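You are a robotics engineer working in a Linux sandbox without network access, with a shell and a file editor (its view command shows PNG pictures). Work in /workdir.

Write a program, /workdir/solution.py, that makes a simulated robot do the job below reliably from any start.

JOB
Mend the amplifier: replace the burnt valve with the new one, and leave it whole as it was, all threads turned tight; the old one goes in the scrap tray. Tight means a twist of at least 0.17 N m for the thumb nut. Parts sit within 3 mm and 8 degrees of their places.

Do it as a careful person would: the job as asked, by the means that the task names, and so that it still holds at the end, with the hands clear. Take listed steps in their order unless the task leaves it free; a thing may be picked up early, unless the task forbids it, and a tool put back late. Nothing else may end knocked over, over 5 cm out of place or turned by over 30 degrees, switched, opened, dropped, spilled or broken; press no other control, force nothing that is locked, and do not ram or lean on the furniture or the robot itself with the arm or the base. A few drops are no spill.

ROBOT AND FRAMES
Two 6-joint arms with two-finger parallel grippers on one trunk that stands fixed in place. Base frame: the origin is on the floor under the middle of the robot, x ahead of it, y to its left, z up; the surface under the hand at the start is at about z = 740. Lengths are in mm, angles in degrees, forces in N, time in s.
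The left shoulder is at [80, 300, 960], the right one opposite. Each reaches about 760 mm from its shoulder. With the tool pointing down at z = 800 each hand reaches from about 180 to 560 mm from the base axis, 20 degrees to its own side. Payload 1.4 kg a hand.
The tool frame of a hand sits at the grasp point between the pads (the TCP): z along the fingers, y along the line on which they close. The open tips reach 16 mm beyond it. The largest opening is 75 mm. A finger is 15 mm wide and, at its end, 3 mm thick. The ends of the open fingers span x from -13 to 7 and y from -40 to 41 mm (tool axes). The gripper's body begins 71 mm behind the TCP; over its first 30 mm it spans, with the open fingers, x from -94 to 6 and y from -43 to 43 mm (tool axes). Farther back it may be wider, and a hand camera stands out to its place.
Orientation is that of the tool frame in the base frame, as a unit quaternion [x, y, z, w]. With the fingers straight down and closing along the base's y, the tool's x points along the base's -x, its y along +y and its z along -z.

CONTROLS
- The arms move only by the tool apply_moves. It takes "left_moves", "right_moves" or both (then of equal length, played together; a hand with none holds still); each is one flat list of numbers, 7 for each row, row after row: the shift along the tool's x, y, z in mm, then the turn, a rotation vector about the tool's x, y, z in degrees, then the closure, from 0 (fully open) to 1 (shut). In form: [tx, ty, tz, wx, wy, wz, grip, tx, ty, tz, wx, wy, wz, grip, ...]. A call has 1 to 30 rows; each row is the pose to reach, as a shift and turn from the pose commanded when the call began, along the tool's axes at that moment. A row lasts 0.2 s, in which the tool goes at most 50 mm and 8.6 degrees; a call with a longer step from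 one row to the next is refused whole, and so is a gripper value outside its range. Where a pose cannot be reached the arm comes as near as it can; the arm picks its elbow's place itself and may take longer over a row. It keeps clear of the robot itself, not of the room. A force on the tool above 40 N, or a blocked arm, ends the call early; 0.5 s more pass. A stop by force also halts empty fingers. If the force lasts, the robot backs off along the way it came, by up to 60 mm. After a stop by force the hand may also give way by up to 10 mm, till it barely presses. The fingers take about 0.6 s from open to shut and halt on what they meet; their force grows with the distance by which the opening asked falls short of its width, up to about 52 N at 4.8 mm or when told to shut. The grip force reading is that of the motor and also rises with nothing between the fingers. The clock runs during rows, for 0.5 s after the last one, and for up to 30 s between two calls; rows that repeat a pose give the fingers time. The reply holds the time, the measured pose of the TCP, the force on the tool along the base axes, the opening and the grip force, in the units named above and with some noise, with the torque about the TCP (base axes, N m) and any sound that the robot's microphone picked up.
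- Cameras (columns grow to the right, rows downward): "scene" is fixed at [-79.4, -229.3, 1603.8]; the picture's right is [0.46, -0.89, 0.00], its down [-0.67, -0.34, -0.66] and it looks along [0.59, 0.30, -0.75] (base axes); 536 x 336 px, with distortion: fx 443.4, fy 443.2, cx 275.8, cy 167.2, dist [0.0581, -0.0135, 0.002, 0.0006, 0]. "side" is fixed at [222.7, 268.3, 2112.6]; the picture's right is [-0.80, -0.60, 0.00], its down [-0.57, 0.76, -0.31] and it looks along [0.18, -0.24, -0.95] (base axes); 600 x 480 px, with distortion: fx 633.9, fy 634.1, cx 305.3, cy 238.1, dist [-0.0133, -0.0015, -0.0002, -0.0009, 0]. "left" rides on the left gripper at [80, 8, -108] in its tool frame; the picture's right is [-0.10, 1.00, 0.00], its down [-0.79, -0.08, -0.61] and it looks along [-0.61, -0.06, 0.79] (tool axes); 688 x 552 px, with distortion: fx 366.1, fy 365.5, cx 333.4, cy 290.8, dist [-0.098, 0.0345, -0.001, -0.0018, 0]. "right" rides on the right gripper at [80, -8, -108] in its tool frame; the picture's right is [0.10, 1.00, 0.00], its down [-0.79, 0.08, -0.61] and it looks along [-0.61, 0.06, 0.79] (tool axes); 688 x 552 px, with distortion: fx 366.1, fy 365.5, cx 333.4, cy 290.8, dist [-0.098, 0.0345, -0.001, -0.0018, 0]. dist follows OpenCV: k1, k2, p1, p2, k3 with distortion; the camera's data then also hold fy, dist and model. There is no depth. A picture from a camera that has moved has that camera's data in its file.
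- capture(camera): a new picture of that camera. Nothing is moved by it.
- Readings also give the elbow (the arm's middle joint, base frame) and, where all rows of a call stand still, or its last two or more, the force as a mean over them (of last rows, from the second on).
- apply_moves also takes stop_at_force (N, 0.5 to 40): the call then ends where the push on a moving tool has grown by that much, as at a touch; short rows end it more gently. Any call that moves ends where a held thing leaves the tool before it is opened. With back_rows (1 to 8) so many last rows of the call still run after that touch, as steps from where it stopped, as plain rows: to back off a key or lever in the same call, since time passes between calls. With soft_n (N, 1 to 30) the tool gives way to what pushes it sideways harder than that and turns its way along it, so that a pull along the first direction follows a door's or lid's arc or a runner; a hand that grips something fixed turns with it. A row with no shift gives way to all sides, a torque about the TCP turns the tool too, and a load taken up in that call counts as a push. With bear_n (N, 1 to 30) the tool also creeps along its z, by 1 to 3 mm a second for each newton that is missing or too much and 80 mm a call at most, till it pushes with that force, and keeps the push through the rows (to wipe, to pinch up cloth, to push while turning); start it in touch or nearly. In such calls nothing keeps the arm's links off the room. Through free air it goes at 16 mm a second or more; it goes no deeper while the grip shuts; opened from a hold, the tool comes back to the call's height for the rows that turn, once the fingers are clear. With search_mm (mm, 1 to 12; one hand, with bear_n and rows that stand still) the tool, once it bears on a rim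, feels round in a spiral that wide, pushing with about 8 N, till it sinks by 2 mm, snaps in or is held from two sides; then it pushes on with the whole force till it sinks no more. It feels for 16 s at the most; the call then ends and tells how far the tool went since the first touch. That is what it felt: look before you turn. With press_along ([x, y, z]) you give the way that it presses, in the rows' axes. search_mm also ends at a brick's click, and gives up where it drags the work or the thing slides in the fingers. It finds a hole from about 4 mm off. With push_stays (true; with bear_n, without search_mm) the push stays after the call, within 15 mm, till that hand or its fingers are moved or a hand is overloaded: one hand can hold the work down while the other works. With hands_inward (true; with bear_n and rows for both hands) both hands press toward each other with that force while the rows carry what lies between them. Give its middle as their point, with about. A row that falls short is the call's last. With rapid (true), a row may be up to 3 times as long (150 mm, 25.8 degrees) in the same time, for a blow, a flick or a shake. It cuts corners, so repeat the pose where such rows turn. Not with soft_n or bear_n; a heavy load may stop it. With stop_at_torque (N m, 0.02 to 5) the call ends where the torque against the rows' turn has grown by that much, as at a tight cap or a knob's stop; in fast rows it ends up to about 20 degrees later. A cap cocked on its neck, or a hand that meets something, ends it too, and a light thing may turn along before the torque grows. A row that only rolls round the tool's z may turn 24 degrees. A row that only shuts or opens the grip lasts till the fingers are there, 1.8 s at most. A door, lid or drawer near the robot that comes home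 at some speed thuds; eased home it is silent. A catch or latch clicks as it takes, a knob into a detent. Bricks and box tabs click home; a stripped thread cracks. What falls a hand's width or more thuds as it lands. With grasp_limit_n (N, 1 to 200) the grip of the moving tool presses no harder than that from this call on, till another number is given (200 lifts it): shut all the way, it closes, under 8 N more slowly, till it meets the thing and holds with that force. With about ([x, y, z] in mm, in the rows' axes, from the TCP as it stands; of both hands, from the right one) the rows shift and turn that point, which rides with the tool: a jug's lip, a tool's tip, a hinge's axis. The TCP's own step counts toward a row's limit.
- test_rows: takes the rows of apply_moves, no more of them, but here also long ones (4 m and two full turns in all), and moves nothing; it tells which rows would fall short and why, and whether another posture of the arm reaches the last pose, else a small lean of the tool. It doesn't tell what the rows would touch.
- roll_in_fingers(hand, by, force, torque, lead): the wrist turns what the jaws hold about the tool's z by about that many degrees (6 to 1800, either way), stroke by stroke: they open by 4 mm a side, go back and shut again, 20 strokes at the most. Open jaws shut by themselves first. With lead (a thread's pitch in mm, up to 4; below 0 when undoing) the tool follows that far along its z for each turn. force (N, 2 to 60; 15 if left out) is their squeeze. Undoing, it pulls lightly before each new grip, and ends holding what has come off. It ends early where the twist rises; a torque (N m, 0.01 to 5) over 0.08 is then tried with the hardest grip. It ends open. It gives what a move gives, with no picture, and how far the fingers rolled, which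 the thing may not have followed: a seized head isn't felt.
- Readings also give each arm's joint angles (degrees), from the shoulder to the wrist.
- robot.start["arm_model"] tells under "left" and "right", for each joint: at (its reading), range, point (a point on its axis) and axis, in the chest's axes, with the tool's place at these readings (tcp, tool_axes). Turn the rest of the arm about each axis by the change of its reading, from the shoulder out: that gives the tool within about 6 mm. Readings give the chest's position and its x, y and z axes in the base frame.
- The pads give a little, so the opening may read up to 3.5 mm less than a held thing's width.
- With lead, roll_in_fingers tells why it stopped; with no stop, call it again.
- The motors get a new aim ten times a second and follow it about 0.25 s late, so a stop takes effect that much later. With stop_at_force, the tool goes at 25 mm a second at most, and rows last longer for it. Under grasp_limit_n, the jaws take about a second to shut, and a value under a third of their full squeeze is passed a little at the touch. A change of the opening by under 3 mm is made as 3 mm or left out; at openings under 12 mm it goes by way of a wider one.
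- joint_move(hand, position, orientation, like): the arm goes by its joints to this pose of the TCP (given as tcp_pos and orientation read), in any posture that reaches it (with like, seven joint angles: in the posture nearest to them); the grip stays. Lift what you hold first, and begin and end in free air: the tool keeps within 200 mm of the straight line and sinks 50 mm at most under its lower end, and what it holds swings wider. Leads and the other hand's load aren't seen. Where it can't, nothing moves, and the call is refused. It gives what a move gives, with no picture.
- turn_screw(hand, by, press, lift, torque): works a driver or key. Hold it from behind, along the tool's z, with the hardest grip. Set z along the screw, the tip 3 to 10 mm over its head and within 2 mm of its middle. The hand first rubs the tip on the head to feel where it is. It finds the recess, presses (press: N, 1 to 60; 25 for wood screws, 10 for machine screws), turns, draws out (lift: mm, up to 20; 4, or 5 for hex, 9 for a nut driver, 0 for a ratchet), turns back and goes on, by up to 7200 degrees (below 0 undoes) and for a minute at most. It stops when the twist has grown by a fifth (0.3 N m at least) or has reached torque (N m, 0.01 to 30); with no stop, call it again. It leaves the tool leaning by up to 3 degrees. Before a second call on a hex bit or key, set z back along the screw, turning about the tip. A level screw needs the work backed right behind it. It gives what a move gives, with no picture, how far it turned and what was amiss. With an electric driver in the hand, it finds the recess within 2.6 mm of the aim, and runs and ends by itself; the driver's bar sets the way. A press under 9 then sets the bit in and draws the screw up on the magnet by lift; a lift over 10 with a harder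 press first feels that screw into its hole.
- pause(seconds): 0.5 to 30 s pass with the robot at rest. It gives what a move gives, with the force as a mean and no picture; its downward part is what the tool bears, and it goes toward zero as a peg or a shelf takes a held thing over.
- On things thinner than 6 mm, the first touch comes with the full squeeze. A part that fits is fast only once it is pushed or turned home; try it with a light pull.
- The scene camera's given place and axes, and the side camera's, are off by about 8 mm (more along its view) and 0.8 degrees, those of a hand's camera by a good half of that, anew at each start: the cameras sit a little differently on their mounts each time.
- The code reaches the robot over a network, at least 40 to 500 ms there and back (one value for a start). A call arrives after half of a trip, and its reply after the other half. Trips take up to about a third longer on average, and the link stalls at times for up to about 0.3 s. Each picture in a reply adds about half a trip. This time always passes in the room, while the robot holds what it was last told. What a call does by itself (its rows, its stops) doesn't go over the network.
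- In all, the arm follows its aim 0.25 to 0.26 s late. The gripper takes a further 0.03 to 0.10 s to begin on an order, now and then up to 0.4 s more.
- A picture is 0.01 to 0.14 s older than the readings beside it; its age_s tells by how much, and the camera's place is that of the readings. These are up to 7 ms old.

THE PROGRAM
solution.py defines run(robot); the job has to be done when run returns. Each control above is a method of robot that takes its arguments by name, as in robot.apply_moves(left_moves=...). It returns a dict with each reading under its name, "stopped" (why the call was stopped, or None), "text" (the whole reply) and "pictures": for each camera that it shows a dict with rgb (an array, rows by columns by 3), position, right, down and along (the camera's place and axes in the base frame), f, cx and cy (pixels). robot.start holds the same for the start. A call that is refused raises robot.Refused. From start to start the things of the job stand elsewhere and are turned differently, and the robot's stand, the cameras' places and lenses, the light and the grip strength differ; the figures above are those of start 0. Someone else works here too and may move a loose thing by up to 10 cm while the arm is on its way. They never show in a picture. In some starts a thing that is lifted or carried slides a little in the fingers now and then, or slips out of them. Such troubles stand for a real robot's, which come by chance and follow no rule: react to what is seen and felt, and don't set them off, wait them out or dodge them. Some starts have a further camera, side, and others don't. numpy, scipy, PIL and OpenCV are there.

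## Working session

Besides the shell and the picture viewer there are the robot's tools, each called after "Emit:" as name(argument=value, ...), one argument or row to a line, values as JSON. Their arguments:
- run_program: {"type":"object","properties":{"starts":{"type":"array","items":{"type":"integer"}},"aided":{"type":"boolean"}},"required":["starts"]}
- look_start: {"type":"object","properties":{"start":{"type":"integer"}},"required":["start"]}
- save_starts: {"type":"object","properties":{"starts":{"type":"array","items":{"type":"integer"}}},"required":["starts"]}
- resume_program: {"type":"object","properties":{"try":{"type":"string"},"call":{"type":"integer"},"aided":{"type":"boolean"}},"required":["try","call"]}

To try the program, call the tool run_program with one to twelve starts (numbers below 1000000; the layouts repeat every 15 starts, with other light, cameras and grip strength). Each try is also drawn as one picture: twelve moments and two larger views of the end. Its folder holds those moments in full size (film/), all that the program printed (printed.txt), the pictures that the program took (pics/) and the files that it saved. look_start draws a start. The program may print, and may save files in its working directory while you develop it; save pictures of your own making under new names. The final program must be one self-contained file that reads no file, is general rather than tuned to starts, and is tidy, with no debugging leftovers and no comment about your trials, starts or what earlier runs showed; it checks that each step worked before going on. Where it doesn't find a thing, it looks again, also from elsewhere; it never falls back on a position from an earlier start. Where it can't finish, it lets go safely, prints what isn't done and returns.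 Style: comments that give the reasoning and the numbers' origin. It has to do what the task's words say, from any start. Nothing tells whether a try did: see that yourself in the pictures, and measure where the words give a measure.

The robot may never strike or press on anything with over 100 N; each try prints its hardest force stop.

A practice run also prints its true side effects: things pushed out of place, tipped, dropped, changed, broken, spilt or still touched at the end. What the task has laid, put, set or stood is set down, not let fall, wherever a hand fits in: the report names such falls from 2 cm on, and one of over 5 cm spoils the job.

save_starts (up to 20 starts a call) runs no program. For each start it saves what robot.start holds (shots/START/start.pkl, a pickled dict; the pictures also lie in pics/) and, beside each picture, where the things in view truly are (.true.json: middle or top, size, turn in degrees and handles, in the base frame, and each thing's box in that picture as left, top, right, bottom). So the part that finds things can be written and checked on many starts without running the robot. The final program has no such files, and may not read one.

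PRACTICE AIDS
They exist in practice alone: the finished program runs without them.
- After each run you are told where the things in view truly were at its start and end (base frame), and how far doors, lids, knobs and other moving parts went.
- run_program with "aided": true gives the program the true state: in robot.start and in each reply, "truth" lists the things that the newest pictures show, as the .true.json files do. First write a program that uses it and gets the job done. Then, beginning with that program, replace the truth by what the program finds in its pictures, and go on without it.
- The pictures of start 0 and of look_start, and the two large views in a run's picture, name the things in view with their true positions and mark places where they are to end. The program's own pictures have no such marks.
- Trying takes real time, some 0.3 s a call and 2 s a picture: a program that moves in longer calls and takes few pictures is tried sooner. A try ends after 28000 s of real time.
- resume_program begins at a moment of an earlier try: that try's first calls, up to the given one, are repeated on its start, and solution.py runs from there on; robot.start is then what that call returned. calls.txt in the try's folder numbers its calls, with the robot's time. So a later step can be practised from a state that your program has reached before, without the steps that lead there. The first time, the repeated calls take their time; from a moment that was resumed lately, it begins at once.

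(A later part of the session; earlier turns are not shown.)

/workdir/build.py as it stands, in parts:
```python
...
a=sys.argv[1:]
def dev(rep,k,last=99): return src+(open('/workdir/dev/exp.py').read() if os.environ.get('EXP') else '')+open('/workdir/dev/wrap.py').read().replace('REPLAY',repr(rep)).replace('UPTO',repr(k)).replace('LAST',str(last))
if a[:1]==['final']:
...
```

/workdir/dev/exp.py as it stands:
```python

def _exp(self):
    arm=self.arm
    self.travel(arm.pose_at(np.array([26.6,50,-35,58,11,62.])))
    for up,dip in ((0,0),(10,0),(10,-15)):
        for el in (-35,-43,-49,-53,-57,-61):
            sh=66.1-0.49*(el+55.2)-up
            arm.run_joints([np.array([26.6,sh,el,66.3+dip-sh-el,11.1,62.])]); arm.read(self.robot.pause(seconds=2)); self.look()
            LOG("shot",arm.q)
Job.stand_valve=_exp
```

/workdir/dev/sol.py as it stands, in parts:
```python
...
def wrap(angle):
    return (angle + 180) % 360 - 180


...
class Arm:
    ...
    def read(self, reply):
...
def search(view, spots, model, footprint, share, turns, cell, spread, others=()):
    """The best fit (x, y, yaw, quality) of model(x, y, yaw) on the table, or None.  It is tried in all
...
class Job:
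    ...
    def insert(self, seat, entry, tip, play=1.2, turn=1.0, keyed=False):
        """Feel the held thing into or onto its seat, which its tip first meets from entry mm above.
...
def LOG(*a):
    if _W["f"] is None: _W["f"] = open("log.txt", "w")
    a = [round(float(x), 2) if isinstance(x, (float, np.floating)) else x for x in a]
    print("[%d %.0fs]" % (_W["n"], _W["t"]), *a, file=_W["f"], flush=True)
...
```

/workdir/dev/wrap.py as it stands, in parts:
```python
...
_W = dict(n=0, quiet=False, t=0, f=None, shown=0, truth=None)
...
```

Emit:
run_program(
  starts=[19,22,26,13,14,27],
  aided=true,
)

```text
start 19: the program crashed; ended at 0 s after 0 calls; force stops 0; side effects: none; picture: runs/037_start19/film.png
truly, at the start (base frame, mm): valve cage middle [471.0, 230.0, 860.0], turned -90.0 degrees; preamp valve middle [471.0, 290.0, 821.0], turned -90.0 degrees; new valve middle [394.0, 358.0, 755.0], turned 175.0 degrees; rectifier valve middle [471.0, 170.0, 826.0], turned -90.0 degrees; thumb nut middle [471.0, 331.0, 897.0], turned -90.0 degrees; thumb nut middle [471.0, 129.0, 897.0], turned -90.0 degrees; burnt valve middle [471.0, 230.0, 831.0], turned -90.0 degrees; amp scrap top [545.0, 430.0, 744.0], turned -93.0 degrees; black bobbin middle [477.0, -264.0, 746.0], turned -90.0 degrees; cream bobbin middle [477.0, -146.0, 746.0], turned -90.0 degrees; brass base plate middle [490.0, -8.0, 760.0], turned -90.0 degrees; red bar magnet middle [559.0, -8.0, 752.0], turned -90.0 degrees; blue bar magnet middle [601.0, -8.0, 752.0], turned -90.0 degrees; bass pickup cover middle [670.0, -12.0, 750.0], turned -90.0 degrees; scrap tray middle [545.0, 430.0, 753.0], turned -93.0 degrees; amplifier volume knob middle [426.0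, 220.0, 775.0], turned to -135.0 degrees (shut -135.0, open 135.0)
truly, at the end (base frame, mm): valve cage middle [471.0, 230.0, 860.0], turned -90.0 degrees; preamp valve middle [471.0, 290.0, 821.0], turned -90.0 degrees; new valve middle [394.0, 358.0, 755.0], turned 175.0 degrees; rectifier valve middle [471.0, 170.0, 826.0], turned -90.0 degrees; thumb nut middle [471.0, 331.0, 897.0], turned -90.0 degrees; thumb nut middle [471.0, 129.0, 897.0], turned -90.0 degrees; burnt valve middle [471.0, 230.0, 831.0], turned -90.0 degrees; amp scrap top [545.0, 430.0, 744.0], turned -93.0 degrees; black bobbin middle [477.0, -264.0, 746.0], turned -90.0 degrees; cream bobbin middle [477.0, -146.0, 746.0], turned -90.0 degrees; brass base plate middle [490.0, -8.0, 760.0], turned -90.0 degrees; red bar magnet middle [559.0, -8.0, 752.0], turned -90.0 degrees; blue bar magnet middle [601.0, -8.0, 752.0], turned -90.0 degrees; bass pickup cover middle [670.0, -12.0, 750.0], turned -90.0 degrees; scrap tray middle [545.0, 430.0, 753.0], turned -93.0 degrees; amplifier volume knob middle [426.0, 220.0, 775.0], turned to -135.0 degrees (shut -135.0, open 135.0)
truly, parts that move: amplifier volume knob turns from -135 (shut) to 135 (open) degrees: -135 at the start, -135 to -135 on the way, -135 at the end
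Traceback (most recent call last):
  File "solution.py", line 2580, in run
    try: _run(r)
         ~~~~^^^
  File "solution.py", line 2416, in run
    job.mend()
    ~~~~~~~~^^
  File "solution.py", line 2392, in mend
    ready = (do("finding the amplifier", self.find_work) and do("measuring the arm", self.calibrate)
             ~~^^^^^^^^^^^^^^^^^^^^^^^^^^^^^^^^^^^^^^^^^
  File "solution.py", line 2568, in attempt
    _W["k"] = k; _save(job, k); LOG("STEP", k, name, "call", _W["n"], "real", _time.time() - t)
                                ~~~^^^^^^^^^^^^^^^^^^^^^^^^^^^^^^^^^^^^^^^^^^^^^^^^^^^^^^^^^^^^
  File "solution.py", line 2427, in LOG
    print("[%d %.0fs]" % (_W["n"], _W["t"]), *a, file=_W["f"], flush=True)
    ~~~~~^^^^^^^^^^^^^^^^^^^^^^^^^^^^^^^^^^^^^^^^^^^^^^^^^^^^^^^^^^^^^^^^^
TypeError: run.<locals>._print() got an unexpected keyword argument 'file'

During handling of the above exception, another exception occurred:

Traceback (most recent call last):
  File "solution.py", line 2583, in run
    except Exception: LOG(_tb.format_exc()); print(_tb.format_exc()[-600:])
                      ~~~^^^^^^^^^^^^^^^^^^
  File "solution.py", line 2427, in LOG
    print("[%d %.0fs]" % (_W["n"], _W["t"]), *a, file=_W["f"], flush=True)
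    ~~~~~^^^^^^^^^^^^^^^^^^^^^^^^^^^^^^^^^^^^^^^^^^^^^^^^^^^^^^^^^^^^^^^^^
TypeError: run.<locals>._print() got an unexpected keyword argument 'file'

During handling of the above exception, another exception occurred:

Traceback (most recent call last):
  File "solution.py", line 2585, in run
    LOG("real time", _time.time() - t)
    ~~~^^^^^^^^^^^^^^^^^^^^^^^^^^^^^^^
  File "solution.py", line 2427, in LOG
    print("[%d %.0fs]" % (_W["n"], _W["t"]), *a, file=_W["f"], flush=True)
    ~~~~~^^^^^^^^^^^^^^^^^^^^^^^^^^^^^^^^^^^^^^^^^^^^^^^^^^^^^^^^^^^^^^^^^
TypeError: run.<locals>._print() got an unexpected keyword argument 'file'

start 22: the program crashed; ended at 0 s after 0 calls; force stops 0; side effects: none; picture: runs/037_start22/film.png
truly, at the start (base frame, mm): valve cage middle [425.0, -170.0, 860.0], turned -135.0 degrees; preamp valve middle [467.0, -128.0, 821.0], turned -135.0 degrees; new valve middle [408.0, -69.0, 755.0], turned -117.0 degrees; rectifier valve middle [383.0, -213.0, 826.0], turned -135.0 degrees; thumb nut middle [496.0, -99.0, 897.0], turned -135.0 degrees; thumb nut middle [354.0, -242.0, 897.0], turned -135.0 degrees; burnt valve middle [425.0, -170.0, 831.0], turned -135.0 degrees; amp scrap top [608.0, 20.0, 744.0], turned 18.0 degrees; amplifier chassis middle [448.0, -193.0, 822.0], turned -135.0 degrees; amplifier tone knob middle [352.0, -180.0, 775.0], turned to -135.0 degrees (shut -135.0, open 135.0); red bar magnet middle [319.0, -401.0, 752.0], turned -135.0 degrees; brass base plate middle [270.0, -352.0, 760.0], turned -135.0 degrees; amplifier volume knob middle [386.0, -146.0, 775.0], turned to -135.0 degrees (shut -135.0, open 135.0); blue bar magnet middle [349.0, -431.0, 752.0], turned -135.0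 degrees; bass pickup cover middle [395.0, -482.0, 750.0], turned -135.0 degrees; cream bobbin middle [163.0, -441.0, 746.0], turned -135.0 degrees
truly, at the end (base frame, mm): valve cage middle [425.0, -170.0, 860.0], turned -135.0 degrees; preamp valve middle [467.0, -128.0, 821.0], turned -135.0 degrees; new valve middle [408.0, -69.0, 755.0], turned -117.0 degrees; rectifier valve middle [383.0, -213.0, 826.0], turned -135.0 degrees; thumb nut middle [496.0, -99.0, 897.0], turned -135.0 degrees; thumb nut middle [354.0, -242.0, 897.0], turned -135.0 degrees; burnt valve middle [425.0, -170.0, 831.0], turned -135.0 degrees; amp scrap top [608.0, 20.0, 744.0], turned 18.0 degrees; amplifier chassis middle [448.0, -193.0, 822.0], turned -135.0 degrees; amplifier tone knob middle [352.0, -180.0, 775.0], turned to -135.0 degrees (shut -135.0, open 135.0); red bar magnet middle [319.0, -401.0, 752.0], turned -135.0 degrees; brass base plate middle [270.0, -352.0, 760.0], turned -135.0 degrees; amplifier volume knob middle [386.0, -146.0, 775.0], turned to -135.0 degrees (shut -135.0, open 135.0); blue bar magnet middle [349.0, -431.0, 752.0], turned -135.0 degrees; bass pickup cover middle [395.0, -482.0, 750.0], turned -135.0 degrees; cream bobbin middle [163.0, -441.0, 746.0], turned -135.0 degrees
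truly, parts that move: amplifier tone knob turns from -135 (shut) to 135 (open) degrees: -135 at the start, -135 to -135 on the way, -135 at the end; amplifier volume knob turns from -135 (shut) to 135 (open) degrees: -135 at the start, -135 to -135 on the way, -135 at the end
Traceback (most recent call last):
  File "solution.py", line 2580, in run
    try: _run(r)
         ~~~~^^^
  File "solution.py", line 2416, in run
    job.mend()
    ~~~~~~~~^^
  File "solution.py", line 2392, in mend
    ready = (do("finding the amplifier", self.find_work) and do("measuring the arm", self.calibrate)
             ~~^^^^^^^^^^^^^^^^^^^^^^^^^^^^^^^^^^^^^^^^^
  File "solution.py", line 2568, in attempt
    _W["k"] = k; _save(job, k); LOG("STEP", k, name, "call", _W["n"], "real", _time.time() - t)
                                ~~~^^^^^^^^^^^^^^^^^^^^^^^^^^^^^^^^^^^^^^^^^^^^^^^^^^^^^^^^^^^^
  File "solution.py", line 2427, in LOG
    print("[%d %.0fs]" % (_W["n"], _W["t"]), *a, file=_W["f"], flush=True)
    ~~~~~^^^^^^^^^^^^^^^^^^^^^^^^^^^^^^^^^^^^^^^^^^^^^^^^^^^^^^^^^^^^^^^^^
TypeError: run.<locals>._print() got an unexpected keyword argument 'file'

During handling of the above exception, another exception occurred:

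Traceback (most recent call last):
  File "solution.py", line 2583, in run
    except Exception: LOG(_tb.format_exc()); print(_tb.format_exc()[-600:])
                      ~~~^^^^^^^^^^^^^^^^^^
  File "solution.py", line 2427, in LOG
    print("[%d %.0fs]" % (_W["n"], _W["t"]), *a, file=_W["f"], flush=True)
    ~~~~~^^^^^^^^^^^^^^^^^^^^^^^^^^^^^^^^^^^^^^^^^^^^^^^^^^^^^^^^^^^^^^^^^
TypeError: run.<locals>._print() got an unexpected keyword argument 'file'

During handling of the above exception, another exception occurred:

Traceback (most recent call last):
  File "solution.py", line 2585, in run
    LOG("real time", _time.time() - t)
    ~~~^^^^^^^^^^^^^^^^^^^^^^^^^^^^^^^
  File "solution.py", line 2427, in LOG
    print("[%d %.0fs]" % (_W["n"], _W["t"]), *a, file=_W["f"], flush=True)
    ~~~~~^^^^^^^^^^^^^^^^^^^^^^^^^^^^^^^^^^^^^^^^^^^^^^^^^^^^^^^^^^^^^^^^^
TypeError: run.<locals>._print() got an unexpected keyword argument 'file'

start 26: the program crashed; ended at 0 s after 0 calls; force stops 0; side effects: none; picture: runs/037_start26/film.png
truly, at the start (base frame, mm): valve cage middle [425.0, -170.0, 860.0], turned -135.0 degrees; preamp valve middle [467.0, -128.0, 821.0], turned -135.0 degrees; new valve middle [537.0, 53.0, 755.0], turned 32.0 degrees; rectifier valve middle [383.0, -213.0, 826.0], turned -135.0 degrees; thumb nut middle [496.0, -99.0, 897.0], turned -135.0 degrees; thumb nut middle [354.0, -242.0, 897.0], turned -135.0 degrees; burnt valve middle [425.0, -170.0, 831.0], turned -135.0 degrees; amp scrap top [684.0, -104.0, 744.0], turned -156.0 degrees; amplifier chassis middle [448.0, -193.0, 822.0], turned -135.0 degrees; amplifier tone knob middle [352.0, -180.0, 775.0], turned to -135.0 degrees (shut -135.0, open 135.0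); red bar magnet middle [319.0, -401.0, 752.0], turned -135.0 degrees; amplifier volume knob middle [386.0, -146.0, 775.0], turned to -135.0 degrees (shut -135.0, open 135.0); brass base plate middle [270.0, -352.0, 760.0], turned -135.0 degrees; blue bar magnet middle [349.0, -431.0, 752.0], turned -135.0 degrees; bass pickup cover middle [395.0, -482.0, 750.0], turned -135.0 degrees; cream bobbin middle [163.0, -441.0, 746.0], turned -135.0 degrees
truly, at the end (base frame, mm): valve cage middle [425.0, -170.0, 860.0], turned -135.0 degrees; preamp valve middle [467.0, -128.0, 821.0], turned -135.0 degrees; new valve middle [537.0, 53.0, 755.0], turned 32.0 degrees; rectifier valve middle [383.0, -213.0, 826.0], turned -135.0 degrees; thumb nut middle [496.0, -99.0, 897.0], turned -135.0 degrees; thumb nut middle [354.0, -242.0, 897.0], turned -135.0 degrees; burnt valve middle [425.0, -170.0, 831.0], turned -135.0 degrees; amp scrap top [684.0, -104.0, 744.0], turned -156.0 degrees; amplifier chassis middle [448.0, -193.0, 822.0], turned -135.0 degrees; amplifier tone knob middle [352.0, -180.0, 775.0], turned to -135.0 degrees (shut -135.0, open 135.0); red bar magnet middle [319.0, -401.0, 752.0], turned -135.0 degrees; amplifier volume knob middle [386.0, -146.0, 775.0], turned to -135.0 degrees (shut -135.0, open 135.0); brass base plate middle [270.0, -352.0, 760.0], turned -135.0 degrees; blue bar magnet middle [349.0, -431.0, 752.0], turned -135.0 degrees; bass pickup cover middle [395.0, -482.0, 750.0], turned -135.0 degrees; cream bobbin middle [163.0, -441.0, 746.0], turned -135.0 degrees
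truly, parts that move: amplifier tone knob turns from -135 (shut) to 135 (open) degrees: -135 at the start, -135 to -135 on the way, -135 at the end; amplifier volume knob turns from -135 (shut) to 135 (open) degrees: -135 at the start, -135 to -135 on the way, -135 at the end
Traceback (most recent call last):
  File "solution.py", line 2580, in run
    try: _run(r)
         ~~~~^^^
  File "solution.py", line 2416, in run
    job.mend()
    ~~~~~~~~^^
  File "solution.py", line 2392, in mend
    ready = (do("finding the amplifier", self.find_work) and do("measuring the arm", self.calibrate)
             ~~^^^^^^^^^^^^^^^^^^^^^^^^^^^^^^^^^^^^^^^^^
  File "solution.py", line 2568, in attempt
    _W["k"] = k; _save(job, k); LOG("STEP", k, name, "call", _W["n"], "real", _time.time() - t)
                                ~~~^^^^^^^^^^^^^^^^^^^^^^^^^^^^^^^^^^^^^^^^^^^^^^^^^^^^^^^^^^^^
  File "solution.py", line 2427, in LOG
    print("[%d %.0fs]" % (_W["n"], _W["t"]), *a, file=_W["f"], flush=True)
    ~~~~~^^^^^^^^^^^^^^^^^^^^^^^^^^^^^^^^^^^^^^^^^^^^^^^^^^^^^^^^^^^^^^^^^
TypeError: run.<locals>._print() got an unexpected keyword argument 'file'

During handling of the above exception, another exception occurred:

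Traceback (most recent call last):
  File "solution.py", line 2583, in run
    except Exception: LOG(_tb.format_exc()); print(_tb.format_exc()[-600:])
                      ~~~^^^^^^^^^^^^^^^^^^
  File "solution.py", line 2427, in LOG
    print("[%d %.0fs]" % (_W["n"], _W["t"]), *a, file=_W["f"], flush=True)
    ~~~~~^^^^^^^^^^^^^^^^^^^^^^^^^^^^^^^^^^^^^^^^^^^^^^^^^^^^^^^^^^^^^^^^^
TypeError: run.<locals>._print() got an unexpected keyword argument 'file'

During handling of the above exception, another exception occurred:

Traceback (most recent call last):
  File "solution.py", line 2585, in run
    LOG("real time", _time.time() - t)
    ~~~^^^^^^^^^^^^^^^^^^^^^^^^^^^^^^^
  File "solution.py", line 2427, in LOG
    print("[%d %.0fs]" % (_W["n"], _W["t"]), *a, file=_W["f"], flush=True)
    ~~~~~^^^^^^^^^^^^^^^^^^^^^^^^^^^^^^^^^^^^^^^^^^^^^^^^^^^^^^^^^^^^^^^^^
TypeError: run.<locals>._print() got an unexpected keyword argument 'file'

start 13: the program crashed; ended at 0 s after 0 calls; force stops 0; side effects: none; picture: runs/037_start13/film.png
truly, at the start (base frame, mm): valve cage middle [425.0, -170.0, 860.0], turned -135.0 degrees; preamp valve middle [467.0, -128.0, 821.0], turned -135.0 degrees; new valve middle [516.0, 58.0, 755.0], turned -18.0 degrees; rectifier valve middle [383.0, -213.0, 826.0], turned -135.0 degrees; thumb nut middle [496.0, -99.0, 897.0], turned -135.0 degrees; thumb nut middle [354.0, -242.0, 897.0], turned -135.0 degrees; burnt valve middle [425.0, -170.0, 831.0], turned -135.0 degrees; amp scrap top [365.0, -39.0, 744.0], turned 108.0 degrees; amplifier chassis middle [448.0, -193.0, 822.0], turned -135.0 degrees; amplifier tone knob middle [352.0, -180.0, 775.0], turned to -135.0 degrees (shut -135.0, open 135.0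); red bar magnet middle [319.0, -401.0, 752.0], turned -135.0 degrees; amplifier volume knob middle [386.0, -146.0, 775.0], turned to -135.0 degrees (shut -135.0, open 135.0); brass base plate middle [270.0, -352.0, 760.0], turned -135.0 degrees; blue bar magnet middle [349.0, -431.0, 752.0], turned -135.0 degrees; bass pickup cover middle [395.0, -482.0, 750.0], turned -135.0 degrees; scrap tray middle [365.0, -39.0, 753.0], turned 108.0 degrees
truly, at the end (base frame, mm): valve cage middle [425.0, -170.0, 860.0], turned -135.0 degrees; preamp valve middle [467.0, -128.0, 821.0], turned -135.0 degrees; new valve middle [516.0, 58.0, 755.0], turned -18.0 degrees; rectifier valve middle [383.0, -213.0, 826.0], turned -135.0 degrees; thumb nut middle [496.0, -99.0, 897.0], turned -135.0 degrees; thumb nut middle [354.0, -242.0, 897.0], turned -135.0 degrees; burnt valve middle [425.0, -170.0, 831.0], turned -135.0 degrees; amp scrap top [365.0, -39.0, 744.0], turned 108.0 degrees; amplifier chassis middle [448.0, -193.0, 822.0], turned -135.0 degrees; amplifier tone knob middle [352.0, -180.0, 775.0], turned to -135.0 degrees (shut -135.0, open 135.0); red bar magnet middle [319.0, -401.0, 752.0], turned -135.0 degrees; amplifier volume knob middle [386.0, -146.0, 775.0], turned to -135.0 degrees (shut -135.0, open 135.0); brass base plate middle [270.0, -352.0, 760.0], turned -135.0 degrees; blue bar magnet middle [349.0, -431.0, 752.0], turned -135.0 degrees; bass pickup cover middle [395.0, -482.0, 750.0], turned -135.0 degrees; scrap tray middle [365.0, -39.0, 753.0], turned 108.0 degrees
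truly, parts that move: amplifier tone knob turns from -135 (shut) to 135 (open) degrees: -135 at the start, -135 to -135 on the way, -135 at the end; amplifier volume knob turns from -135 (shut) to 135 (open) degrees: -135 at the start, -135 to -135 on the way, -135 at the end
Traceback (most recent call last):
  File "solution.py", line 2580, in run
    try: _run(r)
         ~~~~^^^
  File "solution.py", line 2416, in run
    job.mend()
    ~~~~~~~~^^
  File "solution.py", line 2392, in mend
    ready = (do("finding the amplifier", self.find_work) and do("measuring the arm", self.calibrate)
             ~~^^^^^^^^^^^^^^^^^^^^^^^^^^^^^^^^^^^^^^^^^
  File "solution.py", line 2568, in attempt
    _W["k"] = k; _save(job, k); LOG("STEP", k, name, "call", _W["n"], "real", _time.time() - t)
                                ~~~^^^^^^^^^^^^^^^^^^^^^^^^^^^^^^^^^^^^^^^^^^^^^^^^^^^^^^^^^^^^
  File "solution.py", line 2427, in LOG
    print("[%d %.0fs]" % (_W["n"], _W["t"]), *a, file=_W["f"], flush=True)
    ~~~~~^^^^^^^^^^^^^^^^^^^^^^^^^^^^^^^^^^^^^^^^^^^^^^^^^^^^^^^^^^^^^^^^^
TypeError: run.<locals>._print() got an unexpected keyword argument 'file'

During handling of the above exception, another exception occurred:

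Traceback (most recent call last):
  File "solution.py", line 2583, in run
    except Exception: LOG(_tb.format_exc()); print(_tb.format_exc()[-600:])
                      ~~~^^^^^^^^^^^^^^^^^^
  File "solution.py", line 2427, in LOG
    print("[%d %.0fs]" % (_W["n"], _W["t"]), *a, file=_W["f"], flush=True)
    ~~~~~^^^^^^^^^^^^^^^^^^^^^^^^^^^^^^^^^^^^^^^^^^^^^^^^^^^^^^^^^^^^^^^^^
TypeError: run.<locals>._print() got an unexpected keyword argument 'file'

During handling of the above exception, another exception occurred:

Traceback (most recent call last):
  File "solution.py", line 2585, in run
    LOG("real time", _time.time() - t)
    ~~~^^^^^^^^^^^^^^^^^^^^^^^^^^^^^^^
  File "solution.py", line 2427, in LOG
    print("[%d %.0fs]" % (_W["n"], _W["t"]), *a, file=_W["f"], flush=True)
    ~~~~~^^^^^^^^^^^^^^^^^^^^^^^^^^^^^^^^^^^^^^^^^^^^^^^^^^^^^^^^^^^^^^^^^
TypeError: run.<locals>._print() got an unexpected keyword argument 'file'

start 14: the program crashed; ended at 0 s after 0 calls; force stops 0; side effects: none; picture: runs/037_start14/film.png
truly, at the start (base frame, mm): valve cage middle [425.0, -170.0, 860.0], turned -135.0 degrees; preamp valve middle [467.0, -128.0, 821.0], turned -135.0 degrees; new valve middle [403.0, -17.0, 755.0], turned 137.0 degrees; rectifier valve middle [383.0, -213.0, 826.0], turned -135.0 degrees; thumb nut middle [496.0, -99.0, 897.0], turned -135.0 degrees; thumb nut middle [354.0, -242.0, 897.0], turned -135.0 degrees; burnt valve middle [425.0, -170.0, 831.0], turned -135.0 degrees; amp scrap top [632.0, -56.0, 744.0], turned -161.0 degrees; amplifier chassis middle [448.0, -193.0, 822.0], turned -135.0 degrees; amplifier tone knob middle [352.0, -180.0, 775.0], turned to -135.0 degrees (shut -135.0, open 135.0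); red bar magnet middle [319.0, -401.0, 752.0], turned -135.0 degrees; amplifier volume knob middle [386.0, -146.0, 775.0], turned to -135.0 degrees (shut -135.0, open 135.0); brass base plate middle [270.0, -352.0, 760.0], turned -135.0 degrees; blue bar magnet middle [349.0, -431.0, 752.0], turned -135.0 degrees; bass pickup cover middle [395.0, -482.0, 750.0], turned -135.0 degrees; cream bobbin middle [163.0, -441.0, 746.0], turned -135.0 degrees
truly, at the end (base frame, mm): valve cage middle [425.0, -170.0, 860.0], turned -135.0 degrees; preamp valve middle [467.0, -128.0, 821.0], turned -135.0 degrees; new valve middle [403.0, -17.0, 755.0], turned 137.0 degrees; rectifier valve middle [383.0, -213.0, 826.0], turned -135.0 degrees; thumb nut middle [496.0, -99.0, 897.0], turned -135.0 degrees; thumb nut middle [354.0, -242.0, 897.0], turned -135.0 degrees; burnt valve middle [425.0, -170.0, 831.0], turned -135.0 degrees; amp scrap top [632.0, -56.0, 744.0], turned -161.0 degrees; amplifier chassis middle [448.0, -193.0, 822.0], turned -135.0 degrees; amplifier tone knob middle [352.0, -180.0, 775.0], turned to -135.0 degrees (shut -135.0, open 135.0); red bar magnet middle [319.0, -401.0, 752.0], turned -135.0 degrees; amplifier volume knob middle [386.0, -146.0, 775.0], turned to -135.0 degrees (shut -135.0, open 135.0); brass base plate middle [270.0, -352.0, 760.0], turned -135.0 degrees; blue bar magnet middle [349.0, -431.0, 752.0], turned -135.0 degrees; bass pickup cover middle [395.0, -482.0, 750.0], turned -135.0 degrees; cream bobbin middle [163.0, -441.0, 746.0], turned -135.0 degrees
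truly, parts that move: amplifier tone knob turns from -135 (shut) to 135 (open) degrees: -135 at the start, -135 to -135 on the way, -135 at the end; amplifier volume knob turns from -135 (shut) to 135 (open) degrees: -135 at the start, -135 to -135 on the way, -135 at the end
Traceback (most recent call last):
  File "solution.py", line 2580, in run
    try: _run(r)
         ~~~~^^^
  File "solution.py", line 2416, in run
    job.mend()
    ~~~~~~~~^^
  File "solution.py", line 2392, in mend
    ready = (do("finding the amplifier", self.find_work) and do("measuring the arm", self.calibrate)
             ~~^^^^^^^^^^^^^^^^^^^^^^^^^^^^^^^^^^^^^^^^^
  File "solution.py", line 2568, in attempt
    _W["k"] = k; _save(job, k); LOG("STEP", k, name, "call", _W["n"], "real", _time.time() - t)
                                ~~~^^^^^^^^^^^^^^^^^^^^^^^^^^^^^^^^^^^^^^^^^^^^^^^^^^^^^^^^^^^^
  File "solution.py", line 2427, in LOG
    print("[%d %.0fs]" % (_W["n"], _W["t"]), *a, file=_W["f"], flush=True)
    ~~~~~^^^^^^^^^^^^^^^^^^^^^^^^^^^^^^^^^^^^^^^^^^^^^^^^^^^^^^^^^^^^^^^^^
TypeError: run.<locals>._print() got an unexpected keyword argument 'file'

During handling of the above exception, another exception occurred:

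Traceback (most recent call last):
  File "solution.py", line 2583, in run
    except Exception: LOG(_tb.format_exc()); print(_tb.format_exc()[-600:])
                      ~~~^^^^^^^^^^^^^^^^^^
  File "solution.py", line 2427, in LOG
    print("[%d %.0fs]" % (_W["n"], _W["t"]), *a, file=_W["f"], flush=True)
    ~~~~~^^^^^^^^^^^^^^^^^^^^^^^^^^^^^^^^^^^^^^^^^^^^^^^^^^^^^^^^^^^^^^^^^
TypeError: run.<locals>._print() got an unexpected keyword argument 'file'

During handling of the above exception, another exception occurred:

Traceback (most recent call last):
  File "solution.py", line 2585, in run
    LOG("real time", _time.time() - t)
    ~~~^^^^^^^^^^^^^^^^^^^^^^^^^^^^^^^
  File "solution.py", line 2427, in LOG
    print("[%d %.0fs]" % (_W["n"], _W["t"]), *a, file=_W["f"], flush=True)
    ~~~~~^^^^^^^^^^^^^^^^^^^^^^^^^^^^^^^^^^^^^^^^^^^^^^^^^^^^^^^^^^^^^^^^^
TypeError: run.<locals>._print() got an unexpected keyword argument 'file'

start 27: the program crashed; ended at 0 s after 0 calls; force stops 0; side effects: none; picture: runs/037_start27/film.png
truly, at the start (base frame, mm): valve cage middle [421.0, 180.0, 860.0], turned -90.0 degrees; preamp valve middle [421.0, 240.0, 821.0], turned -90.0 degrees; new valve middle [346.0, 298.0, 755.0], turned 174.0 degrees; rectifier valve middle [421.0, 120.0, 826.0], turned -90.0 degrees; thumb nut middle [421.0, 281.0, 897.0], turned -90.0 degrees; thumb nut middle [421.0, 79.0, 897.0], turned -90.0 degrees; burnt valve middle [421.0, 180.0, 831.0], turned -90.0 degrees; amp scrap top [557.0, 405.0, 744.0], turned -85.0 degrees; black bobbin middle [427.0, -314.0, 746.0], turned -90.0 degrees; cream bobbin middle [427.0, -196.0, 746.0], turned -90.0 degrees; amplifier volume knob middle [376.0, 170.0, 775.0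], turned to -135.0 degrees (shut -135.0, open 135.0); amplifier chassis middle [453.0, 180.0, 822.0], turned -90.0 degrees; amplifier tone knob middle [376.0, 122.0, 775.0], turned to -135.0 degrees (shut -135.0, open 135.0); brass base plate middle [440.0, -58.0, 760.0], turned -90.0 degrees; red bar magnet middle [509.0, -58.0, 752.0], turned -90.0 degrees; scrap tray middle [557.0, 405.0, 753.0], turned -85.0 degrees
truly, at the end (base frame, mm): valve cage middle [421.0, 180.0, 860.0], turned -90.0 degrees; preamp valve middle [421.0, 240.0, 821.0], turned -90.0 degrees; new valve middle [346.0, 298.0, 755.0], turned 174.0 degrees; rectifier valve middle [421.0, 120.0, 826.0], turned -90.0 degrees; thumb nut middle [421.0, 281.0, 897.0], turned -90.0 degrees; thumb nut middle [421.0, 79.0, 897.0], turned -90.0 degrees; burnt valve middle [421.0, 180.0, 831.0], turned -90.0 degrees; amp scrap top [557.0, 405.0, 744.0], turned -85.0 degrees; black bobbin middle [427.0, -314.0, 746.0], turned -90.0 degrees; cream bobbin middle [427.0, -196.0, 746.0], turned -90.0 degrees; amplifier volume knob middle [376.0, 170.0, 775.0], turned to -135.0 degrees (shut -135.0, open 135.0); amplifier chassis middle [453.0, 180.0, 822.0], turned -90.0 degrees; amplifier tone knob middle [376.0, 122.0, 775.0], turned to -135.0 degrees (shut -135.0, open 135.0); brass base plate middle [440.0, -58.0, 760.0], turned -90.0 degrees; red bar magnet middle [509.0, -58.0, 752.0], turned -90.0 degrees; scrap tray middle [557.0, 405.0, 753.0], turned -85.0 degrees
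truly, parts that move: amplifier volume knob turns from -135 (shut) to 135 (open) degrees: -135 at the start, -135 to -135 on the way, -135 at the end; amplifier tone knob turns from -135 (shut) to 135 (open) degrees: -135 at the start, -135 to -135 on the way, -135 at the end
Traceback (most recent call last):
  File "solution.py", line 2580, in run
    try: _run(r)
         ~~~~^^^
  File "solution.py", line 2416, in run
    job.mend()
    ~~~~~~~~^^
  File "solution.py", line 2392, in mend
    ready = (do("finding the amplifier", self.find_work) and do("measuring the arm", self.calibrate)
             ~~^^^^^^^^^^^^^^^^^^^^^^^^^^^^^^^^^^^^^^^^^
  File "solution.py", line 2568, in attempt
    _W["k"] = k; _save(job, k); LOG("STEP", k, name, "call", _W["n"], "real", _time.time() - t)
                                ~~~^^^^^^^^^^^^^^^^^^^^^^^^^^^^^^^^^^^^^^^^^^^^^^^^^^^^^^^^^^^^
  File "solution.py", line 2427, in LOG
    print("[%d %.0fs]" % (_W["n"], _W["t"]), *a, file=_W["f"], flush=True)
    ~~~~~^^^^^^^^^^^^^^^^^^^^^^^^^^^^^^^^^^^^^^^^^^^^^^^^^^^^^^^^^^^^^^^^^
TypeError: run.<locals>._print() got an unexpected keyword argument 'file'

During handling of the above exception, another exception occurred:

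Traceback (most recent call last):
  File "solution.py", line 2583, in run
    except Exception: LOG(_tb.format_exc()); print(_tb.format_exc()[-600:])
                      ~~~^^^^^^^^^^^^^^^^^^
  File "solution.py", line 2427, in LOG
    print("[%d %.0fs]" % (_W["n"], _W["t"]), *a, file=_W["f"], flush=True)
    ~~~~~^^^^^^^^^^^^^^^^^^^^^^^^^^^^^^^^^^^^^^^^^^^^^^^^^^^^^^^^^^^^^^^^^
TypeError: run.<locals>._print() got an unexpected keyword argument 'file'

During handling of the above exception, another exception occurred:

Traceback (most recent call last):
  File "solution.py", line 2585, in run
    LOG("real time", _time.time() - t)
    ~~~^^^^^^^^^^^^^^^^^^^^^^^^^^^^^^^
  File "solution.py", line 2427, in LOG
    print("[%d %.0fs]" % (_W["n"], _W["t"]), *a, file=_W["f"], flush=True)
    ~~~~~^^^^^^^^^^^^^^^^^^^^^^^^^^^^^^^^^^^^^^^^^^^^^^^^^^^^^^^^^^^^^^^^^
TypeError: run.<locals>._print() got an unexpected keyword argument 'file'
```

```bash
cd /workdir && python3 - <<'E'
import sys;sys.path.insert(0,'/workdir/dev')
s=open('dev/wrap.py').read()
s=s.replace('''    print("[%d %.0fs]" % (_W["n"], _W["t"]), *a, file=_W["f"], flush=True)''','''    import builtins; builtins.print("[%d %.0fs]" % (_W["n"], _W["t"]), *a, file=_W["f"], flush=True)''')
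open('dev/wrap.py','w').write(s)
E
ls runs | tail -20; timeout 200 python3 build.py off 036_start16 0; tail -8 off/log.txt | cut -c1-200
```

```text
032_start1
032_start11
032_start3
032_start7
032_start8
033_start11
034_start11
035_start1
036_start15
036_start16
036_start18
036_start19
036_start22
036_start26
037_start13
037_start14
037_start19
037_start22
037_start26
037_start27
[80 178s]   settle 4 [ 0.04 -0.17 -2.1   0.22 -0.23 -0.18]
[82 182s]   peck [0. 0.] [-0.04  0.17 17.1 ] [ 0.64  0.77 10.35] [-1.45 -0.5   0.03] off [ 0.7 -0.1 -0.6] z 792 tilt 0/0.4 yaw 163/-30
[83 184s]   lower [-1.47 -0.56 -0.55 -0.12  0.39  0.23] [-2.1, -2.1, 5.9] off [ 0.8 -0.  -0. ] z 792 tilt 0/0.4 yaw 163/-30
[87 189s]   match new valve (0.17, 34, array([ 0.76, -0.46, -0.12, -0.02, -0.02,  0.  ]), 0.4)
[87 189s] STEP 4 taking off a nut call 87 real 24.06
[90 193s] replay differs apply_moves capture
[90 193s] replay ends
[90 193s] real time 24.64
```

```bash
cd /workdir && cat > dev/lint.py <<'E'
import ast,sys,builtins,glob,re,symtable
src=open(sys.argv[1]).read() if sys.argv[1:] else ''.join(open(f).read() for f in sorted(glob.glob('/workdir/src/*.py')))
t=ast.parse(src); top=symtable.symtable(src,'s','exec')
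G={s.get_name() for s in top.get_symbols() if s.is_assigned() or s.is_imported() or s.is_namespace()}
used=set()
def walk(tb):
    for s in tb.get_symbols():
        n=s.get_name()
        if s.is_global() and s.is_referenced():
            used.add(n)
            if n not in G and not hasattr(builtins,n) and n not in('LOG','SHOW','TRUE'): print('undefined',n,'in',tb.get_name())
    for c in tb.get_children(): walk(c)
walk(top)
print('unused globals',G-used-{'run'})
attrs_def={n.name for n in ast.walk(t) if isinstance(n,ast.FunctionDef)}|{n.attr for n in ast.walk(t) if isinstance(n,ast.Attribute) and isinstance(n.ctx,ast.Store)}
for c in ast.walk(t):
    if isinstance(c,ast.ClassDef):
        for b in c.body:
            if isinstance(b,ast.Assign):
                for x in ast.walk(b):
                    if isinstance(x,ast.Name) and isinstance(x.ctx,ast.Store): attrs_def.add(x.id)
loads={n.attr for n in ast.walk(t) if isinstance(n,ast.Attribute) and isinstance(n.ctx,ast.Load)}
for n in ast.walk(t):
    if isinstance(n,ast.Attribute) and isinstance(n.ctx,ast.Load) and (isinstance(n.value,ast.Name) and n.value.id in('self','arm','thing','view','valve','nut','cage','job','found') or isinstance(n.value,ast.Attribute) and n.value.attr in('arm','held','cage','new','old')) and n.attr not in attrs_def and not re.search(r'\b%s='%n.attr,src): print('attr?',n.attr,n.lineno)
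print('unused attrs',attrs_def-loads-used-{'__init__','run'}-{n.id for n in ast.walk(t) if isinstance(n,ast.Name) and isinstance(n.ctx,ast.Load)})
for f in ast.walk(t):
    if isinstance(f,ast.FunctionDef):
        st={n.id for n in ast.walk(f) if isinstance(n,ast.Name) and isinstance(n.ctx,ast.Store)}|{a.arg for a in f.args.args}
        ld={n.id for n in ast.walk(f) if isinstance(n,ast.Name) and isinstance(n.ctx,ast.Load)}
        if st-ld-{'_','self'}: print('unused local',f.name,st-ld-{'_','self'})
print('long lines',[i+1 for i,l in enumerate(src.split('\n')) if len(l)>130 and 'LOG(' not in l])
E
python3 dev/lint.py; python3 build.py; grep -n "CRASH" off/log.txt | head
```

```text
unused globals set()
attr? __dict__ 924
attr? append 1580
unused attrs {'residuals'}
unused local not_wood {'light'}
long lines [984, 986, 1190, 1742, 2137, 2232, 2401]
```

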